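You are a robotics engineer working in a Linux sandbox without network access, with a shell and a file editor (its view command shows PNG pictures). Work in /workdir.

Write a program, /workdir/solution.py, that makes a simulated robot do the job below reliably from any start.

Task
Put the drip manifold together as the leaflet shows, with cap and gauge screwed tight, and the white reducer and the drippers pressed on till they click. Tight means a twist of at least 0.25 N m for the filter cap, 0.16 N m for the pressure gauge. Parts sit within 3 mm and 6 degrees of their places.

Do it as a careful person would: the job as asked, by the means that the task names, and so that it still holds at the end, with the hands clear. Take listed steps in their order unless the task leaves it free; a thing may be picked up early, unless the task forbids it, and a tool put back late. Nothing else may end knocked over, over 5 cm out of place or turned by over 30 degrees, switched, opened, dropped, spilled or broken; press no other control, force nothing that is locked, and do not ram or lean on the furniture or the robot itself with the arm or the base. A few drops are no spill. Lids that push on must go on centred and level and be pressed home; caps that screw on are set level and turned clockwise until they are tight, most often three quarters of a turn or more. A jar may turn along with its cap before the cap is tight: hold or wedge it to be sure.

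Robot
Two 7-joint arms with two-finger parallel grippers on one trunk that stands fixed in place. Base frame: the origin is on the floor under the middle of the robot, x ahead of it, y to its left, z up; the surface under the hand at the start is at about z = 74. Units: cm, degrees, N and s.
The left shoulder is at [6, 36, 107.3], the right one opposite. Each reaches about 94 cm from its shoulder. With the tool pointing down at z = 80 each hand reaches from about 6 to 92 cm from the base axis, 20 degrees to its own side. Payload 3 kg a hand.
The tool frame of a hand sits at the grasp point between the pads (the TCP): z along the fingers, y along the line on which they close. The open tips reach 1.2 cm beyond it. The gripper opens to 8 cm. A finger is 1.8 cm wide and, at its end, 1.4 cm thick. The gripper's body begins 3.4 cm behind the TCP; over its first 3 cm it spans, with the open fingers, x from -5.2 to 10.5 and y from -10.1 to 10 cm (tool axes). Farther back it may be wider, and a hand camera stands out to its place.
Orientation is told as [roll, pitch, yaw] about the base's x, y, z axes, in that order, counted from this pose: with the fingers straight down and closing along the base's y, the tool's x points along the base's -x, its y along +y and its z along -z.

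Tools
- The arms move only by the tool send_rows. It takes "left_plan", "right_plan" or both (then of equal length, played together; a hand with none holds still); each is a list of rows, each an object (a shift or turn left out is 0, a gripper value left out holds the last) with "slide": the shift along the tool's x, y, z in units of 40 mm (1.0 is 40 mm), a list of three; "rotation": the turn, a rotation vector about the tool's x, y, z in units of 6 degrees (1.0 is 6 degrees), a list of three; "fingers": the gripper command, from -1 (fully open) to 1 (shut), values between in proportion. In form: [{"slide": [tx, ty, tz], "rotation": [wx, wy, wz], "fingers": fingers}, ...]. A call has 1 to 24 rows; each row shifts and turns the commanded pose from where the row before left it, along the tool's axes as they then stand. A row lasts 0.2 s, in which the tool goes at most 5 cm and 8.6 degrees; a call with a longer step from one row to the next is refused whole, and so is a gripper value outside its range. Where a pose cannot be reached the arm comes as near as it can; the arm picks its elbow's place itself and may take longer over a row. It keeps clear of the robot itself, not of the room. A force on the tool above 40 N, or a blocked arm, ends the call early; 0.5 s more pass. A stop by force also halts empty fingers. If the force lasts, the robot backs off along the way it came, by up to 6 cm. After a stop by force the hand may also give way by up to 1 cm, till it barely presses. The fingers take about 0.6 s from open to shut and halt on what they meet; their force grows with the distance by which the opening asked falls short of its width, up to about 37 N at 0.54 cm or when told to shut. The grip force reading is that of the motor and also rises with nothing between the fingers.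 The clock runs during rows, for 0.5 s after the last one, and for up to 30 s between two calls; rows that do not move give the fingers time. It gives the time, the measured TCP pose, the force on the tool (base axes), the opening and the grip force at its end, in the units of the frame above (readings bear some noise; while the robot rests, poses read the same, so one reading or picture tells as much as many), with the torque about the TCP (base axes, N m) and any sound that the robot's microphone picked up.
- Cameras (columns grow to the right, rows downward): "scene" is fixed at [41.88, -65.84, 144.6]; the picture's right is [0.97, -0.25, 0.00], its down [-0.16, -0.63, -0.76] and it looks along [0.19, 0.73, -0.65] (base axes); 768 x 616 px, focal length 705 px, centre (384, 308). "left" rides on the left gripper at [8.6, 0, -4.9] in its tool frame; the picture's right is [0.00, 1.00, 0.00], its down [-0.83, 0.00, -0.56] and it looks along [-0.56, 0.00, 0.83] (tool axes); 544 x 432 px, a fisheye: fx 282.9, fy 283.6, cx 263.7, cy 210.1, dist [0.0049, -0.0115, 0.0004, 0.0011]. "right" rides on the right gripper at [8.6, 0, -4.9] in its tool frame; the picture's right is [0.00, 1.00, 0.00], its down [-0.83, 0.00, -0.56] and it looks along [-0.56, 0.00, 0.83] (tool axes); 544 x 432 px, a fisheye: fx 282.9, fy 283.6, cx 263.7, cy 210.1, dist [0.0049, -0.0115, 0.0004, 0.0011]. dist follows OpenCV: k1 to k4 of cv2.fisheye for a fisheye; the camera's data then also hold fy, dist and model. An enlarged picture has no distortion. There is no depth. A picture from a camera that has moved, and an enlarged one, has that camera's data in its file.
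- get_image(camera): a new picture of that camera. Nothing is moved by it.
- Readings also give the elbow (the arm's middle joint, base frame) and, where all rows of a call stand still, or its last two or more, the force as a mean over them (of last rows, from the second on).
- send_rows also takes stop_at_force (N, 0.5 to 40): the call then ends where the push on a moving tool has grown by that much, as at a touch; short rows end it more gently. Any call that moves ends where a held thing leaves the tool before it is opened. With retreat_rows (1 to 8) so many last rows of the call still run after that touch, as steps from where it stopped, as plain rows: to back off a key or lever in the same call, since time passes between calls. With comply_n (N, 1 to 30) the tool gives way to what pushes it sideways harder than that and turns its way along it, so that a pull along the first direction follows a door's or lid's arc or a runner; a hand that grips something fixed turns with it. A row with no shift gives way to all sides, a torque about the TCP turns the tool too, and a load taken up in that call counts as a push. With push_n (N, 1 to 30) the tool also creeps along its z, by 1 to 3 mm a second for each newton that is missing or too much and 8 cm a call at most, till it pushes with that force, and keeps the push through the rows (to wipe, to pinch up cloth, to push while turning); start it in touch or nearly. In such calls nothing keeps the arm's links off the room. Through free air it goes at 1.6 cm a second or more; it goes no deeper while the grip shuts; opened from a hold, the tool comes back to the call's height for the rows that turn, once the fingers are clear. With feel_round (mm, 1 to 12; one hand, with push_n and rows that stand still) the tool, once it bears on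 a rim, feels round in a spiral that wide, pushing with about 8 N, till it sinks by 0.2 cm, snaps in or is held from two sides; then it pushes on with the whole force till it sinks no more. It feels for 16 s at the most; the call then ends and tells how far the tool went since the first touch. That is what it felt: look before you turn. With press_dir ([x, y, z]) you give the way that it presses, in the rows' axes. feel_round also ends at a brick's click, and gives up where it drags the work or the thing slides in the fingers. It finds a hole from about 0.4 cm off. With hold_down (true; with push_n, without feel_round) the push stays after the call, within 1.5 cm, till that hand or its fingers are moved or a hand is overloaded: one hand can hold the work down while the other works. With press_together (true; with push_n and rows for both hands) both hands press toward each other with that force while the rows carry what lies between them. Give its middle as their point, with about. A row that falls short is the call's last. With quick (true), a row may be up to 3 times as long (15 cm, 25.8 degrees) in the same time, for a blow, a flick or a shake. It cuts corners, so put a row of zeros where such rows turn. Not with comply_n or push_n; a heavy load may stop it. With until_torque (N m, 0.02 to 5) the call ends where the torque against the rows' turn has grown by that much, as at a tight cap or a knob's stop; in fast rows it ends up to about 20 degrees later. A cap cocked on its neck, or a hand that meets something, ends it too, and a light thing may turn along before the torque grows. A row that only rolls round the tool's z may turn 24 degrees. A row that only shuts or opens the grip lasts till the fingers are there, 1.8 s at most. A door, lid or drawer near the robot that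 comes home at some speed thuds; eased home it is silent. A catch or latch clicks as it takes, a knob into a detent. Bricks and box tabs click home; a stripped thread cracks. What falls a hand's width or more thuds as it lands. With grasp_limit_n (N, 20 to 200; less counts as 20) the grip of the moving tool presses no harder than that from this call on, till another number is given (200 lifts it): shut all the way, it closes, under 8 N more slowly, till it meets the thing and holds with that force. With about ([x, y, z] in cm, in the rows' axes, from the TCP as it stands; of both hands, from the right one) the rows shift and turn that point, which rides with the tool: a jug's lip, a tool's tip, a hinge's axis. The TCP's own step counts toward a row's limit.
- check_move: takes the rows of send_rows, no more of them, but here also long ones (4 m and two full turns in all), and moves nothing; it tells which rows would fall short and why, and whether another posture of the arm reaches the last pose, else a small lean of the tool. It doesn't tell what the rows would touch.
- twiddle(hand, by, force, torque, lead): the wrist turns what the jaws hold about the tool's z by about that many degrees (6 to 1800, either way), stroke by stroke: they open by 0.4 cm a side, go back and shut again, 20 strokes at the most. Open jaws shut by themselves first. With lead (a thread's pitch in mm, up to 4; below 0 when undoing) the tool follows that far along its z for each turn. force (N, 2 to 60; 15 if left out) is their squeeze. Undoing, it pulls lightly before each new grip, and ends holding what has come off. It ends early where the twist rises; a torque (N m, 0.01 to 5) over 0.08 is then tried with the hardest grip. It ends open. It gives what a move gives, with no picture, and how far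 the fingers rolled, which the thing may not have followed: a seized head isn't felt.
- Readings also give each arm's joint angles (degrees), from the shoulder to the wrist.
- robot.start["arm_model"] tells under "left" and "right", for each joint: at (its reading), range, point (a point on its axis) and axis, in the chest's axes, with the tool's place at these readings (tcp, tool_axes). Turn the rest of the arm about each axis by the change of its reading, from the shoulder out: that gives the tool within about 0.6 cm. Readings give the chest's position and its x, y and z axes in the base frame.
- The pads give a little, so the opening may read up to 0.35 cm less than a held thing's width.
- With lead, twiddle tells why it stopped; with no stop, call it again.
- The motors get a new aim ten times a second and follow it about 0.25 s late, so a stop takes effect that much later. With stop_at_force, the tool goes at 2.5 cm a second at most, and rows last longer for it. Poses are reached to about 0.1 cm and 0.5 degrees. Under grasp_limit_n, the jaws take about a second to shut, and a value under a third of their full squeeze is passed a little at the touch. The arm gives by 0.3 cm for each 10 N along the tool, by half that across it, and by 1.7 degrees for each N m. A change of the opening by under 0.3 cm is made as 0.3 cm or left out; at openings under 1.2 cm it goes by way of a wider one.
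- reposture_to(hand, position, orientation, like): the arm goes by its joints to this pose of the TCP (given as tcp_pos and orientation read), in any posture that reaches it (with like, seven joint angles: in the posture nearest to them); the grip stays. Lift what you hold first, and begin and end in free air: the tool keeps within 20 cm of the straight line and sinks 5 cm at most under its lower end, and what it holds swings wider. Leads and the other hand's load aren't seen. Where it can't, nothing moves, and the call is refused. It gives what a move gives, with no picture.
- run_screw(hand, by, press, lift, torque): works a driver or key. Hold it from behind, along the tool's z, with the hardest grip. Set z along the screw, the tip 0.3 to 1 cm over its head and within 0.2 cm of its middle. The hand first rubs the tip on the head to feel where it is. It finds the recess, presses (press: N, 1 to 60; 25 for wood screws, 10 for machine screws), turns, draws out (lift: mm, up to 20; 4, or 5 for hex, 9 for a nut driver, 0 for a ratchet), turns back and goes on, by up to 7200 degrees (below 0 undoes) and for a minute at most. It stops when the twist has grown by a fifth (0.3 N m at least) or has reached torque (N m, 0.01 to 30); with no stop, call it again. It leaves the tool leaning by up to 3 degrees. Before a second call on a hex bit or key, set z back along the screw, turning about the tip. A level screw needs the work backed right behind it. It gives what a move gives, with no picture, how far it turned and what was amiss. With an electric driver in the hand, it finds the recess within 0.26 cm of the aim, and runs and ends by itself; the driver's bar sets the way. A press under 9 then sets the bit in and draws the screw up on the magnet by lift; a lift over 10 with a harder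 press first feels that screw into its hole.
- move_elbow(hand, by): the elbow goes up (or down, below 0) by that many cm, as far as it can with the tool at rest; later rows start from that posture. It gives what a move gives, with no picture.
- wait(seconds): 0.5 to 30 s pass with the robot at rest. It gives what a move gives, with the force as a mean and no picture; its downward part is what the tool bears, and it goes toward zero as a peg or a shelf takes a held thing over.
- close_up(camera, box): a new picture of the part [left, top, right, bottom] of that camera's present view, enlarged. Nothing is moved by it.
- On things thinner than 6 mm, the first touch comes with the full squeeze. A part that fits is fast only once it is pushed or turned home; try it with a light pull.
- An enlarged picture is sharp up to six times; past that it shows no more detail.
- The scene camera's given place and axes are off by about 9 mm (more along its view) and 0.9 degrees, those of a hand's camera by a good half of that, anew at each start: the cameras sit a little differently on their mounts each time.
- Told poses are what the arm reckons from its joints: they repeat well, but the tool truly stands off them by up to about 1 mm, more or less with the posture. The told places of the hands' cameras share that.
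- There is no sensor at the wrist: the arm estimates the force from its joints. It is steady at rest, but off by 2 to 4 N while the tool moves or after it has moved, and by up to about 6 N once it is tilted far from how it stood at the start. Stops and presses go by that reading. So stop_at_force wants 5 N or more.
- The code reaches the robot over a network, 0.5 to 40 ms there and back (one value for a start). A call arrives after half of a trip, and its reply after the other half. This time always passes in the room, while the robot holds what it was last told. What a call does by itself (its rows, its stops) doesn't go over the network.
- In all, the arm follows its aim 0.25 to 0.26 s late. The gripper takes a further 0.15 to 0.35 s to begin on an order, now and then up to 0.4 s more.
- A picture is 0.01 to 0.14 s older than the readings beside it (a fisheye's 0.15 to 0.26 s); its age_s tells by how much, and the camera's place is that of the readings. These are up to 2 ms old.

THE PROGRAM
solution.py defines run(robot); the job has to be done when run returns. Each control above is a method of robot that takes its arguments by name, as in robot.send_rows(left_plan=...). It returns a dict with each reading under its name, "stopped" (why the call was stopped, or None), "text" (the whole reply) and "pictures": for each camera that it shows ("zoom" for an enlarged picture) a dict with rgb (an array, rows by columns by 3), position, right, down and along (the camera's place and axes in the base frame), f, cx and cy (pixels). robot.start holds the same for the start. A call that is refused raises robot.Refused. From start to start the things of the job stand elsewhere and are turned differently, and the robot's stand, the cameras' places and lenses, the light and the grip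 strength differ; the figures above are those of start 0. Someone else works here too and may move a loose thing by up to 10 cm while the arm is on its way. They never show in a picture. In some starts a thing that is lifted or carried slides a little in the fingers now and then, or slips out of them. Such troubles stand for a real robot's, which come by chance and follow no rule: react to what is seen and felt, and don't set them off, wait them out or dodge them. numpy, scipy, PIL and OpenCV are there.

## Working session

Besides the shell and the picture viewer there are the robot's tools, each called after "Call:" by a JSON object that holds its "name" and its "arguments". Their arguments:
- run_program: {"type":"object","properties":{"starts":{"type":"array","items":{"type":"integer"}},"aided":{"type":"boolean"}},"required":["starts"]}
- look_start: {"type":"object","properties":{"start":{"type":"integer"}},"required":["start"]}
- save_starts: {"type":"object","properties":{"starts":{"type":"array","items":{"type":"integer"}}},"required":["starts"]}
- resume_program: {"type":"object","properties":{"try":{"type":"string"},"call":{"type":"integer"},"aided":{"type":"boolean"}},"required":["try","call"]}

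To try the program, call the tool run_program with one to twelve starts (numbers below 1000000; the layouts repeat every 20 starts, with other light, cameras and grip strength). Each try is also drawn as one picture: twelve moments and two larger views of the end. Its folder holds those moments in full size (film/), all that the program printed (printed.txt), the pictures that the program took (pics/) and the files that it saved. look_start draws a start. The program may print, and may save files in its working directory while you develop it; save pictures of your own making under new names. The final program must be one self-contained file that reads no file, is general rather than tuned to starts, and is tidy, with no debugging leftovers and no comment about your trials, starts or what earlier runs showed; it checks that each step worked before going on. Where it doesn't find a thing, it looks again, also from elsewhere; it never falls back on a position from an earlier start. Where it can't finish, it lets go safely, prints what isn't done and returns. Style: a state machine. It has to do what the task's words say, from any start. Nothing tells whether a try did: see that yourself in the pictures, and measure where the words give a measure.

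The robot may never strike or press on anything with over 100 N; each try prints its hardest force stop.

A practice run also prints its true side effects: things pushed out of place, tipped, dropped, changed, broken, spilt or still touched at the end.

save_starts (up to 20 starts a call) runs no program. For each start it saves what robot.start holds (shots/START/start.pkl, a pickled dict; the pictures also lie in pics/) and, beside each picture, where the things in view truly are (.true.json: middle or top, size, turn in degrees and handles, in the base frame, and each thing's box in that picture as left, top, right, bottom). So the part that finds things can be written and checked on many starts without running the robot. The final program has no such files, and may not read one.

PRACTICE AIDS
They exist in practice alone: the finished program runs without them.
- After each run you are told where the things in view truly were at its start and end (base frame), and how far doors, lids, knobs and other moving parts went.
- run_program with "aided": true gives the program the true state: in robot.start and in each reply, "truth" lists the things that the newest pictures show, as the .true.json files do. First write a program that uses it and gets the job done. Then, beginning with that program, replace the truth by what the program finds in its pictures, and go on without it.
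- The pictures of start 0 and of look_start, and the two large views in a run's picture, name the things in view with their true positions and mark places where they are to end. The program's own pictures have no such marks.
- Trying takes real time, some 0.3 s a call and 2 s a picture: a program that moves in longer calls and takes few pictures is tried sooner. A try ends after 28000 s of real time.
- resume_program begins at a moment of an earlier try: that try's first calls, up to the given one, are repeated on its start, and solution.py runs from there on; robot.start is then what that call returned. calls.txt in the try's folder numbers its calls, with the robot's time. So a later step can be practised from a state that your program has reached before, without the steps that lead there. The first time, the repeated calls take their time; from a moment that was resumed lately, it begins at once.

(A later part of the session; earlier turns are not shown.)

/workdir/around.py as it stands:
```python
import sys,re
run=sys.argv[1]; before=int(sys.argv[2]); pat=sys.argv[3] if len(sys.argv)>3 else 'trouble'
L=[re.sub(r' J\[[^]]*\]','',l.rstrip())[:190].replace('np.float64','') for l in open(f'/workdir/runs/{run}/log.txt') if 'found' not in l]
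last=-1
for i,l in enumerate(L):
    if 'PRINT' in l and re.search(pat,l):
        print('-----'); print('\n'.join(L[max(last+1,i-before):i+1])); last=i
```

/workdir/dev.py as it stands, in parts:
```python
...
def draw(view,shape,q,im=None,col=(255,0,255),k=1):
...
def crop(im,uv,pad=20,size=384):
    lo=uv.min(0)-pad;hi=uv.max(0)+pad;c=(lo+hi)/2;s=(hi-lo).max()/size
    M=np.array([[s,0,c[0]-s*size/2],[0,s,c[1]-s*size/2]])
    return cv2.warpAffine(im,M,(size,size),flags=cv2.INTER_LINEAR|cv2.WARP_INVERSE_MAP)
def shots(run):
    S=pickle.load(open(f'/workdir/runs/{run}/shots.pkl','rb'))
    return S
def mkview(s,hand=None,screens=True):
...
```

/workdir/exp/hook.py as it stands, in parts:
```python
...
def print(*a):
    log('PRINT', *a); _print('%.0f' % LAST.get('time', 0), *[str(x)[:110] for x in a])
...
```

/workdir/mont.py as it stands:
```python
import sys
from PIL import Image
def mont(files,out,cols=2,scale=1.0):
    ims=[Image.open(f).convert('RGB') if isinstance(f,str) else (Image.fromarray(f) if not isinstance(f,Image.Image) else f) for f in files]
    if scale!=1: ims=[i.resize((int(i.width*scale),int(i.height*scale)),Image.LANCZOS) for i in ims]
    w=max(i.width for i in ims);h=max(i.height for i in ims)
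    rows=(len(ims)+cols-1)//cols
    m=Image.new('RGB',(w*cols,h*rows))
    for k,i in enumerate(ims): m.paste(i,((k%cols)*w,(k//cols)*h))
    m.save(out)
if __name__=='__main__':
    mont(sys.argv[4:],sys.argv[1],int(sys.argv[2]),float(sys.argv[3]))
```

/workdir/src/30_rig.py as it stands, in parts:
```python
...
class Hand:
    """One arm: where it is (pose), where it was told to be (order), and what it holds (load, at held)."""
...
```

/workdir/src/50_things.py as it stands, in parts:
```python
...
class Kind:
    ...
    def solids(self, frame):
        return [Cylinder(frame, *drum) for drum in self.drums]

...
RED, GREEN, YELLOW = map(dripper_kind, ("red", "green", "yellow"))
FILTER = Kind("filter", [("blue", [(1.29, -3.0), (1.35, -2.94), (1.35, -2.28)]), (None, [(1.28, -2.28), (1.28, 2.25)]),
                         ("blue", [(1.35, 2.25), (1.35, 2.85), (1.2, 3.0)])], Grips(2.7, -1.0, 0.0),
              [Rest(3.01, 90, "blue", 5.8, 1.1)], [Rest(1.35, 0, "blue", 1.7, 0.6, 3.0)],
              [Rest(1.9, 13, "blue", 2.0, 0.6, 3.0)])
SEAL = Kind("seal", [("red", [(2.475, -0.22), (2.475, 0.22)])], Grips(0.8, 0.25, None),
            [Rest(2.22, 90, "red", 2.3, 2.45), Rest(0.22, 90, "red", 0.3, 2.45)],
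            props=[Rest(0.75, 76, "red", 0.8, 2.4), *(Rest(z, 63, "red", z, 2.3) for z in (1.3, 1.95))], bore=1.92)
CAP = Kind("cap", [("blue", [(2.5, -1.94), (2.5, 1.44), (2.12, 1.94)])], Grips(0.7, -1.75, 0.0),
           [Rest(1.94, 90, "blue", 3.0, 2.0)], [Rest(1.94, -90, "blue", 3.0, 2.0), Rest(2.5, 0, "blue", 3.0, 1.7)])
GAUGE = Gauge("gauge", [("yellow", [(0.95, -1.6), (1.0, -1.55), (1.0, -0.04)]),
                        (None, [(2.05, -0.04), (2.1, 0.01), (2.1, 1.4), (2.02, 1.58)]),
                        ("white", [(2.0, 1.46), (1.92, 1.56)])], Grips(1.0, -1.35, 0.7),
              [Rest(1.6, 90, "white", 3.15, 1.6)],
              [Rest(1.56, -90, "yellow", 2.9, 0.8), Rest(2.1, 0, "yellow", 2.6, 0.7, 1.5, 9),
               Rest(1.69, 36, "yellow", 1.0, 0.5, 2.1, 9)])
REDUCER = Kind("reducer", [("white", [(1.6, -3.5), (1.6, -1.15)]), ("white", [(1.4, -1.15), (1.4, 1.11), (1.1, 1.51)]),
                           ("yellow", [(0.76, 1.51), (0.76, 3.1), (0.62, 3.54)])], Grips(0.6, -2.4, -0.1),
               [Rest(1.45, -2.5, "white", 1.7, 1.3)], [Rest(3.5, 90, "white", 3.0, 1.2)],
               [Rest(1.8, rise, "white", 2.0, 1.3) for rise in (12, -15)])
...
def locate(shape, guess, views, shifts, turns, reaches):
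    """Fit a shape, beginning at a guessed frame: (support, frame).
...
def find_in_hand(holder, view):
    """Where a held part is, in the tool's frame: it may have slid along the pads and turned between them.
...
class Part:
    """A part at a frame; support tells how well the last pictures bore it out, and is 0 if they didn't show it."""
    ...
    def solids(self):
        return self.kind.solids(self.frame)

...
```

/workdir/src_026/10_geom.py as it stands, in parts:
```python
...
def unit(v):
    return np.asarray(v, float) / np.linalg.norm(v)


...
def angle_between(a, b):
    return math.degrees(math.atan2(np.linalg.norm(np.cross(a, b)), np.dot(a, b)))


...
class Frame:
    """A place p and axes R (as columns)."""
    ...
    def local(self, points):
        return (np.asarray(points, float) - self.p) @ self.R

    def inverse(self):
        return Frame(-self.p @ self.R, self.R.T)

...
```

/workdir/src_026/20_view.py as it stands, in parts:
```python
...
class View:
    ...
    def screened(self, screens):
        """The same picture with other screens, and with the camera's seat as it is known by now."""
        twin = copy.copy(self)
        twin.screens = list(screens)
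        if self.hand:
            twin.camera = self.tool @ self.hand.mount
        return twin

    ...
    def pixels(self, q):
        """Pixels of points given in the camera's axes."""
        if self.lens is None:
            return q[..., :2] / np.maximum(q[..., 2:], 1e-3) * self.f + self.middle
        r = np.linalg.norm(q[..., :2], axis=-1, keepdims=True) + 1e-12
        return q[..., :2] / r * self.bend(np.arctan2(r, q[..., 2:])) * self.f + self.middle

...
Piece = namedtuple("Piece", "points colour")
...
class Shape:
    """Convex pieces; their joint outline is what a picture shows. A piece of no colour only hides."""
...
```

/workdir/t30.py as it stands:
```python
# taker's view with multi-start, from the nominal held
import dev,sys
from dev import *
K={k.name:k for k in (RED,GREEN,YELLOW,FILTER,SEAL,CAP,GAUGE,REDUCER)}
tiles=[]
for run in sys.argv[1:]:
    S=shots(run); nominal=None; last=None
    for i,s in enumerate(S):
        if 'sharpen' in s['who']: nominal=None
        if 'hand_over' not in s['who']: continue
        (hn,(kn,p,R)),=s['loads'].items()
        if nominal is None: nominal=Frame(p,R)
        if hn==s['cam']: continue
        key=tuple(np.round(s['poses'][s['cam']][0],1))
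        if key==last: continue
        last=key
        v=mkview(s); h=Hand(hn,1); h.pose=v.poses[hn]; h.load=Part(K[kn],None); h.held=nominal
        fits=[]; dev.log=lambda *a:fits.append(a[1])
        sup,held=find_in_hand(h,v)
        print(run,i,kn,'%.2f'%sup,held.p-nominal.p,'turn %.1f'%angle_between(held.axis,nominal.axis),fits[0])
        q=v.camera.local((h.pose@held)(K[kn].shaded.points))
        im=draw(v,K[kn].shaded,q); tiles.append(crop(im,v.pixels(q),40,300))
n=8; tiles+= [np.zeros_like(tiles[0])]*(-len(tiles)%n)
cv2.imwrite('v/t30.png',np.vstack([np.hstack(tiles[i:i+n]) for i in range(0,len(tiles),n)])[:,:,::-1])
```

```bash
cd /workdir && cat runs/029_start221/printed.txt; python3 around.py 029_start221 16; grep -n -i "overload\|above\|40 N\|rose" runs/029_start*/log.txt | cut -c1-220 | head; cat exp/hook.py
```

```text
296 the cap resists with 0.49 N m
433 the gauge resists with 0.27 N m
756 trouble in PICK: the fingers missed the green dripper
853 trouble in PICK: the fingers missed the yellow dripper
879 trouble in PICK: the fingers missed the yellow dripper
1079 The manifold is put together.
robot 1079 s, real 2494 s, cpu 90 s, 106 pics
-----
 732.0 == CHOOSE green dripper
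 732.0 chosen green dripper SET_DOWN right c5.8 [ 70.49 -24.29  75.52] y-20 t0 l-0 w7.91 span3.93
 732.0 == LOOK green dripper
 741.9 move R [ 71.05 -23.17  87.1 ] y-49 t15 F[ 1.5 -0.4 -1.6] M[-0.03  0.13  0.16] w7.99
   [pic 71 right look<look<run]
   [pic 72 right zoom<sharpen<look]
 741.9 sharpen 1.00 [ 0.05 -0.   -0.06] turn 0.5 [ 70.9  -22.84  74.92] [0.4  0.92 0.02]
 741.9 planned green dripper SET_DOWN right c5.8 [ 70.57 -24.26  75.43] y-20 t0 l-0 w7.90 span3.92
 741.9 == PICK green dripper
 745.0 move R [ 70.48 -24.32  78.94] y-21 t0 F[ 1.2  0.3 -0.7] M[0.11 0.01 0.07] w7.99
   [pic 73 right zoom<sharpen<pick]
 745.0 sharpen 1.00 [ 0.03  0.   -0.  ] turn 1.1 [ 70.94 -22.84  74.92] [0.41 0.91 0.  ]
 746.2 move R [ 70.57 -24.27  78.26] y-21 t-0 F[ 0.  -0.5 -1.6] M[-0.01 -0.18  0.16] w7.99
 748.8 feel R [ 70.63 -24.27  75.49] y-21 t-0 F[ 0.5 -0.2 -0.7] M[-0.03  0.    0.12] w7.99 short 0.07
 753.7 grip 0.0 R [ 70.72 -24.31  75.53] y-21 t0 F[ 1.5 -4.3 -0.6] M[ 0.27 -0.16  0.19] w0.00
 755.9 grip 7.9 R [ 70.71 -24.31  75.56] y-21 t0 F[-0.3 -0.5 -1.4] M[ 0.22 -0.16  0.15] w7.85
 755.9 PRINT trouble in PICK: the fingers missed the green dripper
-----
 828.1 chosen yellow dripper HAND_OVER right c2.1 [57.41  0.2  75.34] y-23 t0 l0 w2.78 span0.78 seat left t0 c1.1 n1
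 828.1 == LOOK yellow dripper
 832.8 move L [63.08 50.02 98.11] y-0 t0 F[0.5 0.4 0.6] M[-0.33  0.11  0.14] w7.96
 837.1 move R [59.45 -0.67 86.98] y-26 t15 F[-0.1 -2.7 -1.4] M[ 0.42 -0.17  0.07] w7.99
   [pic 82 right look<look<run]
   [pic 83 right zoom<sharpen<look]
 837.1 sharpen 1.00 [0.01 0.02 0.  ] turn 0.5 [58.74 -0.49 75.01] [-0.91  0.42  0.  ]
 837.1 planned yellow dripper HAND_OVER right c6.7 [60.22 -1.16 75.44] y155 t12 l0 w3.73 span1.73 seat left t-8 c3.2 n1
 837.1 == PICK yellow dripper
 844.7 move R [60.22 -1.15 78.94] y156 t12 F[ 1.1 -1.5 -1.1] M[0.18 0.05 0.11] w3.71
   [pic 84 right zoom<sharpen<pick]
 844.7 sharpen 1.00 [-0.06  0.04 -0.07] turn 0.2 [58.68 -0.45 74.94] [-0.91  0.41  0.01]
 845.9 move R [60.16 -1.1  78.36] y156 t12 F[ 1.2 -0.6 -0.1] M[ 0.05 -0.14  0.01] w3.71
 848.4 feel R [60.19 -1.15 75.45] y156 t12 F[-0.6 -0.5 -0.9] M[ 0.09 -0.15  0.22] w3.71 short 0.05
 850.9 grip 0.0 R [60.2  -1.15 75.46] y156 t12 F[-0.4 -0.5 -0.7] M[ 0.09 -0.12  0.2 ] w0.65
 852.8 grip 3.7 R [60.2  -1.15 75.46] y156 t12 F[-0.4 -0.5 -0.7] M[ 0.09 -0.11  0.19] w3.74
 852.8 PRINT trouble in PICK: the fingers missed the yellow dripper
-----
 861.2 == CHOOSE yellow dripper
 861.2 chosen yellow dripper HAND_OVER left c7.1 [60.14 -1.11 75.44] y156 t12 l0 w3.73 span1.73 seat right t-8 c3.2 n1
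 861.2 == LOOK yellow dripper
 868.4 move L [58.18 -0.73 87.05] y-155 t15 F[0.1 1.5 1.7] M[-0.21  0.07 -0.13] w7.96  OFF 0.18 0.3
   [pic 85 left look<look<run]
   [pic 86 left zoom<sharpen<look]
 868.4 sharpen 1.00 [ 0.05 -0.    0.03] turn 0.2 [58.88 -0.13 75.06] [-0.92  0.4  -0.01]
 868.4 planned yellow dripper HAND_OVER left c6.9 [60.39 -0.79 75.44] y156 t12 l0 w3.41 span1.41 seat right t-8 c3.2 n1
 868.4 == PICK yellow dripper
 871.8 move L [60.38 -0.76 78.96] y157 t12 F[-0.4  0.7  2.2] M[-0.04  0.04  0.19] w3.42
   [pic 87 left zoom<sharpen<pick]
 871.8 sharpen 1.00 [ 0.01  0.04 -0.02] turn 1.1 [58.9  -0.09 75.04] [-0.92  0.4   0.  ]
 873.0 move L [60.38 -0.77 78.33] y157 t12 F[-1.2  0.9  1.6] M[-0.03 -0.02  0.3 ] w3.42
 875.4 feel L [60.39 -0.66 75.48] y156 t12 F[0.2 0.6 2.3] M[-0.01 -0.13  0.1 ] w3.42 short 0.10 stopped in row 10 (left hand): the force on the tool passed its limit
 877.5 grip 0.0 L [60.44 -0.66 75.49] y156 t12 F[0.3 0.9 2.1] M[-0.05 -0.08  0.21] w0.65
 879.1 grip 3.4 L [60.44 -0.64 75.49] y156 t12 F[0.3 0.9 2.2] M[-0.06 -0.09  0.2 ] w3.46
 879.1 PRINT trouble in PICK: the fingers missed the yellow dripper
runs/029_start200/log.txt:578: 834.8 move R [47.92 -1.16 83.21] y90 t-45 F[-3.5  2.1 -1.3] M[ 0.04 -0.4  -0.28] w2.88 J[ -30   49   64  138   34   -1 -107] stopped in row 4 (right hand): the force on the tool passed its 
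runs/029_start200/log.txt:579: 834.8 PRINT trouble in HAND_OVER: stopped in row 4 (right hand): the force on the tool passed its limit at 40 N (the readings are from after the stop); the commanded pose is now the measure
runs/029_start242/log.txt:245: 378.0 PRINT the gauge resists with 0.40 N m
runs/029_start242/log.txt:334: 478.5 move L [47.99  1.19 83.17] y-90 t-45 F[-0.2  1.  -0.5] M[-0.25  0.02  0.01] w2.86 J[-32  51  63 140  13  -3 -90] stopped in row 4 (right hand): the force on the tool passed its limit 
runs/029_start242/log.txt:335: 478.5 PRINT trouble in HAND_OVER: stopped in row 4 (right hand): the force on the tool passed its limit at 40 N (the readings are from after the stop); the commanded pose is now the measure
runs/029_start242/log.txt:590: 801.3 press 1.2 height 0.02 R [ 71.37 -14.41  81.17] y63 t1 F[0.4 0.1 1. ] M[-0.05  0.3  -0.08] w1.90 J[ 35  46 -20  92  19  45 -56] stopped in row 1 (right hand): the force on the tool pas
import pickle, time, sys, traceback
np.set_printoptions(precision=2, suppress=True, linewidth=250)
SHOTS, LAST, LOG, CALLS, T0 = [], {}, [], [0], time.time()
_view = Rig.view
def _saving(self, hand, picture, screens=()):
    v = _view(self, hand, picture, screens)
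    f = sys._getframe(1); names = []
    while f and len(names) < 5: names.append(f.f_code.co_name); f = f.f_back
    ok, png = cv2.imencode('.png', picture['rgb'])
    loads = {h.name: (h.load.kind.name, h.held.p.copy(), h.held.R.copy()) for h in self.hands if h.load}
    SHOTS.append(dict({k: x for k, x in picture.items() if k != 'rgb'}, png=png, cam=hand.name if hand else 'scene', who=names, mount=(hand.mount.p, hand.mount.R) if hand else None,
                      gain=hand.gain if hand else np.ones(3), poses={h.name: (h.pose.p, h.pose.R, h.width) for h in self.hands}, loads=loads,
                      manifold=(hand.manifold.p, hand.manifold.R) if hand and hand.manifold else None,
                      screens=[(s.frame.p, s.frame.R, s.half) for s in v.screens], time=LAST.get('time')))
    LOG.append('   [pic %d %s %s]' % (len(SHOTS) - 1, SHOTS[-1]['cam'], '<'.join(names[:3])))
    return v
Rig.view = _saving
_read = Rig.read
def _reading(self, reply):
    LAST.clear(); LAST.update(reply)
    if reply.get('heard'): LOG.append('   HEARD %s at %.1f' % (reply['heard'], reply['time']))
    return _read(self, reply)
Rig.read = _reading
def _text(a):
    if isinstance(a, Hand):
        R = a.pose.R
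        return '%s %s y%.0f t%.0f F%s M%s w%.2f' % (a.name[0].upper(), a.pose.p, heading(-(swing(a.pose.axis, -EZ) @ R)[:, 0]), math.degrees(math.asin(R[2, 0])), a.force.round(1), a.moment, a.width) + (' J%s' % a.joints.round().astype(int) if VERBOSE_JOINTS else '')
    if isinstance(a, Grasp):
        R = a.pose.R
        return '%s %s %s c%.1f %s y%.0f t%.0f l%.0f w%.2f span%.2f %s' % (a.part.kind.name, a.then.name, a.hand.name, a.cost, a.pose.p, heading(-(swing(a.pose.axis, -EZ) @ R)[:, 0]), math.degrees(math.asin(R[2, 0])), math.degrees(math.asin(R[2, 1])), a.width, a.span,
            'seat %s t%.0f c%.1f n%d' % (a.seat.hand.name, a.seat.tilt, a.seat.cost, len(a.seat.yaws)) if a.seat else '')
    return str(a)
VERBOSE_JOINTS = True
def log(*a): LOG.append('%6.1f ' % LAST.get('time', 0) + ' '.join(map(_text, a)))
_print = print
def print(*a):
    log('PRINT', *a); _print('%.0f' % LAST.get('time', 0), *[str(x)[:110] for x in a])
def dump():
    pickle.dump(SHOTS, open('shots.pkl', 'wb')); open('log.txt', 'w').write('\n'.join(LOG) + '\n')
_run = run
def run(robot):
    try: _run(robot)
    except Exception: LOG.append(traceback.format_exc()); raise
    finally: _print('robot %.0f s, real %.0f s, cpu %.0f s, %d pics' % (LAST.get('time', 0), time.time() - T0, time.process_time(), len(SHOTS))); dump()
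```

```bash
cd /workdir && export OMP_NUM_THREADS=1; time python3 t30.py 029_start200 029_start221 029_start242 027_start5 027_start7 027_start10 027_start15
```

```text
029_start200 47 reducer 0.74 [ 0.022 -0.018 -0.185] turn 1.0 [0.71, 0.57, 0.43, 0.35, 0.46]
029_start200 56 red dripper 1.03 [ 0.179 -0.023 -0.274] turn 0.8 [1.0, 0.92, 0.94, 0.96]
029_start200 65 red dripper 0.98 [ 0.371 -0.047 -0.306] turn 0.3 [0.95, 0.82, 0.96, 0.84, 0.96]
029_start200 74 red dripper 1.01 [ 0.259 -0.049 -0.341] turn 0.6 [0.98, 0.97, 1.0, 1.0]
029_start200 83 green dripper 0.98 [ 0.354 -0.064 -0.275] turn 0.5 [0.95, 0.92, 0.96, 0.98, 0.93]
029_start200 92 green dripper 1.03 [ 0.256 -0.012 -0.332] turn 0.3 [1.0, 0.97, 0.96, 0.94]
029_start200 98 yellow dripper 1.00 [ 0.     0.009 -0.139] turn 0.4 [0.97, 0.86, 0.95, 0.93, 0.95]
029_start200 107 yellow dripper 1.00 [ 0.132 -0.003 -0.081] turn 0.5 [0.97, 0.86, 0.95, 0.81, 0.95]
029_start221 47 reducer 0.78 [ 0.064 -0.151 -0.096] turn 0.6 [0.75, 0.52, 0.33, 0.51, 0.76]
029_start221 53 red dripper 1.00 [ 0.255 -0.147 -0.511] turn 3.3 [0.87, 0.94, 0.9, 1.0, 1.0]
029_start221 59 red dripper 0.99 [ 0.323 -0.107 -0.301] turn 0.9 [0.96, 0.86, 0.96, 0.86, 0.96]
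029_start221 79 green dripper 1.00 [ 0.254 -0.14  -0.37 ] turn 0.8 [0.97, 0.97, 0.98, 0.98]
029_start221 94 yellow dripper 1.01 [ 0.144 -0.079 -0.124] turn 0.6 [0.98, 0.79, 0.98, 0.9, 0.98]
029_start221 103 yellow dripper 1.00 [ 0.01  -0.113 -0.046] turn 0.8 [0.97, 0.88, 1.0, 0.91, 1.0]
029_start242 45 reducer 0.82 [ 0.017  0.024 -0.   ] turn 0.2 [0.79, 0.52, 0.35, 0.61, 0.79]
029_start242 51 red dripper 0.98 [ 0.422  0.01  -0.529] turn 0.3 [0.93, 0.88, 0.88, 0.94, 0.98]
029_start242 59 red dripper 1.01 [ 0.212  0.007 -0.195] turn 0.7 [0.98, 0.88, 0.95, 0.96, 0.94]
029_start242 68 red dripper 1.03 [ 0.253  0.028 -0.171] turn 2.2 [1.0, 1.0, 0.94, 1.0, 1.0]
029_start242 77 red dripper 1.03 [ 0.194  0.023 -0.182] turn 1.0 [1.0, 0.82, 0.92, 0.94, 0.94]
real	0m3.588s
user	0m2.909s
sys	0m0.276s
```

```bash
cd /workdir && export OMP_NUM_THREADS=1; cat > t33.py <<'EOF'
# edge profiles in the taker's view
import dev,sys
from dev import *
K={k.name:k for k in (RED,GREEN,YELLOW,FILTER,SEAL,CAP,GAUGE,REDUCER)}
tiles=[]
for run,i in [('029_start200',65),('029_start200',83),('029_start200',98),('029_start242',51)]:
    s=shots(run)[i]; (hn,(kn,p,R)),=s['loads'].items()
    v=mkview(s); h=Hand(hn,1); h.pose=v.poses[hn]; h.load=Part(K[kn],None); h.held=Frame(p,R)
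    sup,held=find_in_hand(h,v)
    q=v.camera.local((h.pose@held)(K[kn].shaded.points))
    print(v.size,v.f,np.linalg.norm(q.mean(0)),h.held.p,held.p)
    im=draw(v,K[kn].shaded,q); tiles.append(crop(im,v.pixels(q),30,600))
cv2.imwrite('v/t33.png',np.vstack([np.hstack(tiles[:2]),np.hstack(tiles[2:])])[:,:,::-1])
EOF
python3 t33.py
```

```text
[544 544] [849.8 849.8] 13.271072050341909 [-1.736 -0.001  0.365] [-1.365 -0.048  0.059]
[544 544] [851.7 851.7] 13.297180690338587 [-1.694 -0.     0.38 ] [-1.341 -0.064  0.105]
[544 544] [881. 881.] 13.150393848504157 [-1.704 -0.001  0.295] [-1.704  0.008  0.156]
[544 544] [868. 868.] 13.50366715665662 [-1.736 -0.     0.413] [-1.314  0.01  -0.116]
```

View /workdir/v/t33.png

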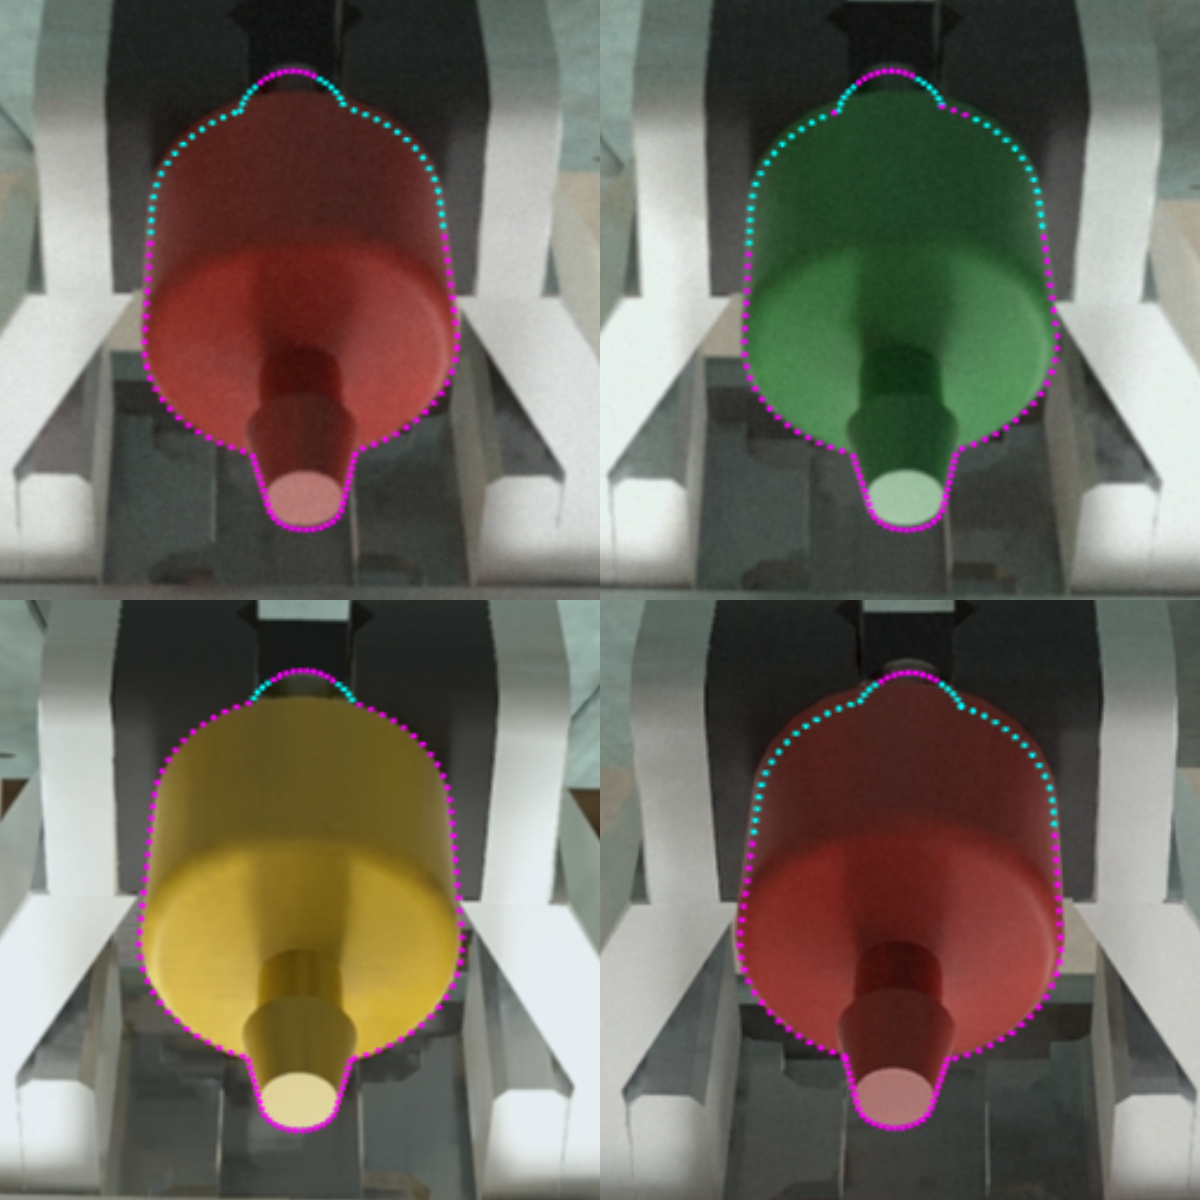

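```bash
cd /workdir && export OMP_NUM_THREADS=1; cat > t34.py <<'EOF'
import dev,sys
from dev import *
K={k.name:k for k in (RED,GREEN,YELLOW,FILTER,SEAL,CAP,GAUGE,REDUCER)}
def cases(runs):
  for run in runs:
    S=shots(run); nominal=None; last=None
    for i,s in enumerate(S):
        if 'sharpen' in s['who']: nominal=None
        if 'hand_over' not in s['who']: continue
        (hn,(kn,p,R)),=s['loads'].items()
        if nominal is None: nominal=Frame(p,R)
        if hn==s['cam']: continue
        key=tuple(np.round(s['poses'][s['cam']][0],1))
        if key==last: continue
        last=key
        yield run,i,s,hn,K[kn],nominal
if __name__=='__main__':
  out={}
  for run,i,s,hn,kind,nominal in cases(sys.argv[1:]):
    v=mkview(s); h=Hand(hn,1); h.pose=v.poses[hn]; h.width=v.widths[hn]; h.load=Part(kind,None); h.held=nominal
    own=v.screens[:8]; res=[]
    anyshape=Shape([Piece(p,'any') for p,c in kind.shape.pieces])
    for name,scr in (('cur',v.screens),('noscr',own),('thin',own+h.solids(-0.3))):
        w=v.screened(scr); sup,held=find_in_hand(h,w); res.append((name,sup,held))
        if name!='cur':
            tool=h.pose; shifts=tool.R.T*np.array([[0.4],[0.25],[0.4]]); g=tool@held
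            turns=np.array([8*tool.R[:,1],3*unit(np.cross(tool.R[:,1],g.axis))])
            sup,fr=locate(anyshape,g,[w],shifts,turns,(0.06,0.04,0.04)); res.append((name+'+any',sup,tool.inverse()@fr))
    print(run[4:],i,kind.name[:6],' | '.join('%.2f x%5.2f z%5.2f t%.1f'%(sup,*(held.p-nominal.p)[[0,2]],angle_between(held.axis,nominal.axis)) for n,sup,held in res))
    for n,sup,held in res: out.setdefault((kind.name,n),[]).append((held.p-nominal.p)[[0,2]])
  for k,v in out.items(): print(k,np.median(v,0),np.std(v,0))
EOF
python3 t34.py 029_start200 029_start221 029_start242 026_start* 2>&1 | tail -50; ls runs | tail -30 | tr '\n' ' '
```

```text
start200 47 reduce 0.74 x 0.02 z-0.19 t1.0 | 0.79 x 0.02 z-0.19 t1.0 | 0.88 x 0.02 z-0.17 t0.7 | 0.79 x 0.02 z-0.19 t1.0 | 0.88 x 0.02 z-0.17 t0.7
start200 56 red dr 1.03 x 0.18 z-0.27 t0.8 | 1.03 x 0.10 z-0.19 t0.4 | 1.00 x 0.05 z-0.14 t0.2 | 1.03 x 0.10 z-0.19 t0.4 | 1.00 x 0.05 z-0.14 t0.2
start200 65 red dr 0.98 x 0.37 z-0.31 t0.3 | 0.99 x 0.17 z-0.08 t0.2 | 0.99 x 0.18 z-0.08 t0.5 | 0.99 x 0.17 z-0.08 t0.2 | 0.99 x 0.18 z-0.08 t0.5
start200 74 red dr 1.01 x 0.26 z-0.34 t0.6 | 1.03 x 0.16 z-0.24 t0.3 | 0.99 x 0.10 z-0.19 t0.3 | 1.03 x 0.16 z-0.24 t0.3 | 0.99 x 0.10 z-0.19 t0.3
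start200 83 green  0.98 x 0.35 z-0.28 t0.5 | 1.00 x 0.14 z-0.04 t0.3 | 0.88 x 0.19 z-0.08 t0.1 | 1.00 x 0.14 z-0.04 t0.3 | 0.88 x 0.19 z-0.08 t0.1
start200 92 green  1.03 x 0.26 z-0.33 t0.3 | 1.02 x 0.16 z-0.22 t0.7 | 0.96 x 0.12 z-0.19 t0.3 | 1.02 x 0.16 z-0.22 t0.7 | 0.96 x 0.12 z-0.19 t0.3
start200 98 yellow 1.00 x 0.00 z-0.14 t0.4 | 1.00 x-0.01 z-0.14 t0.7 | 1.00 x 0.03 z-0.17 t0.4 | 1.00 x-0.01 z-0.14 t0.7 | 1.00 x 0.03 z-0.17 t0.4
start200 107 yellow 1.00 x 0.13 z-0.08 t0.5 | 0.98 x 0.04 z 0.02 t0.4 | 1.00 x 0.07 z 0.00 t0.2 | 0.98 x 0.04 z 0.02 t0.4 | 1.00 x 0.07 z 0.00 t0.2
start221 47 reduce 0.78 x 0.06 z-0.10 t0.6 | 0.80 x 0.07 z-0.10 t0.6 | 0.92 x 0.06 z-0.08 t0.1 | 0.80 x 0.07 z-0.10 t0.6 | 0.92 x 0.06 z-0.08 t0.1
start221 53 red dr 1.00 x 0.25 z-0.51 t3.3 | 1.01 x 0.08 z-0.33 t2.5 | 1.00 x 0.04 z-0.30 t2.1 | 1.01 x 0.08 z-0.33 t2.5 | 1.00 x 0.04 z-0.30 t2.1
start221 59 red dr 0.99 x 0.32 z-0.30 t0.9 | 0.98 x 0.21 z-0.18 t0.7 | 1.00 x 0.16 z-0.15 t0.2 | 0.98 x 0.21 z-0.18 t0.7 | 1.00 x 0.16 z-0.15 t0.2
start221 79 green  1.00 x 0.25 z-0.37 t0.8 | 0.99 x 0.17 z-0.27 t0.7 | 1.00 x 0.10 z-0.21 t0.3 | 0.99 x 0.17 z-0.27 t0.7 | 1.00 x 0.10 z-0.21 t0.3
start221 94 yellow 1.01 x 0.14 z-0.12 t0.6 | 1.02 x 0.01 z 0.01 t0.3 | 1.00 x 0.08 z-0.03 t0.4 | 1.02 x 0.01 z 0.01 t0.3 | 1.00 x 0.08 z-0.03 t0.4
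start221 103 yellow 1.00 x 0.01 z-0.05 t0.8 | 1.02 x 0.01 z-0.05 t0.5 | 1.00 x 0.06 z-0.09 t0.3 | 1.02 x 0.01 z-0.05 t0.5 | 1.00 x 0.06 z-0.09 t0.3
start242 45 reduce 0.82 x 0.02 z-0.00 t0.2 | 0.85 x 0.02 z 0.00 t0.2 | 0.96 x 0.02 z 0.01 t0.5 | 0.85 x 0.02 z 0.00 t0.2 | 0.96 x 0.02 z 0.01 t0.5
start242 51 red dr 0.98 x 0.42 z-0.53 t0.3 | 0.99 x 0.12 z-0.20 t0.2 | 0.99 x 0.11 z-0.19 t0.3 | 0.99 x 0.12 z-0.20 t0.2 | 0.99 x 0.11 z-0.19 t0.3
start242 59 red dr 1.01 x 0.21 z-0.19 t0.7 | 1.02 x 0.10 z-0.08 t0.5 | 1.00 x 0.10 z-0.07 t0.4 | 1.02 x 0.10 z-0.08 t0.5 | 1.00 x 0.10 z-0.07 t0.4
start242 68 red dr 1.03 x 0.25 z-0.17 t2.2 | 1.02 x 0.17 z-0.07 t1.9 | 1.00 x 0.11 z-0.03 t2.8 | 1.02 x 0.17 z-0.07 t1.9 | 1.00 x 0.11 z-0.03 t2.8
start242 77 red dr 1.03 x 0.19 z-0.18 t1.0 | 1.03 x 0.12 z-0.11 t0.7 | 1.00 x 0.08 z-0.07 t0.1 | 1.03 x 0.12 z-0.11 t0.7 | 1.00 x 0.08 z-0.07 t0.1
Traceback (most recent call last):
  File "/workdir/t34.py", line 19, in <module>
    for run,i,s,hn,kind,nominal in cases(sys.argv[1:]):
                                   ~~~~~^^^^^^^^^^^^^^
  File "/workdir/t34.py", line 6, in cases
    S=shots(run); nominal=None; last=None
  File "/workdir/dev.py", line 20, in shots
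    S=pickle.load(open(f'/workdir/runs/{run}/shots.pkl','rb'))
                  ~~~~^^^^^^^^^^^^^^^^^^^^^^^^^^^^^^^^^^^^^^^
FileNotFoundError: [Errno 2] No such file or directory: '/workdir/runs/026_start*/shots.pkl'
019_start10 019_start16 019_start17 020_start10 020_start16 020_start17 021_start11 022_start2 023_start2 024_start6 025_start0 025_start15 025_start5 025_start6 026_start105 026_start107 026_start110 026_start115 027_start10 027_start15 027_start5 027_start7 028_start105 028_start107 028_start110 028_start115 029_start200 029_start221 029_start242 029_start263 
```

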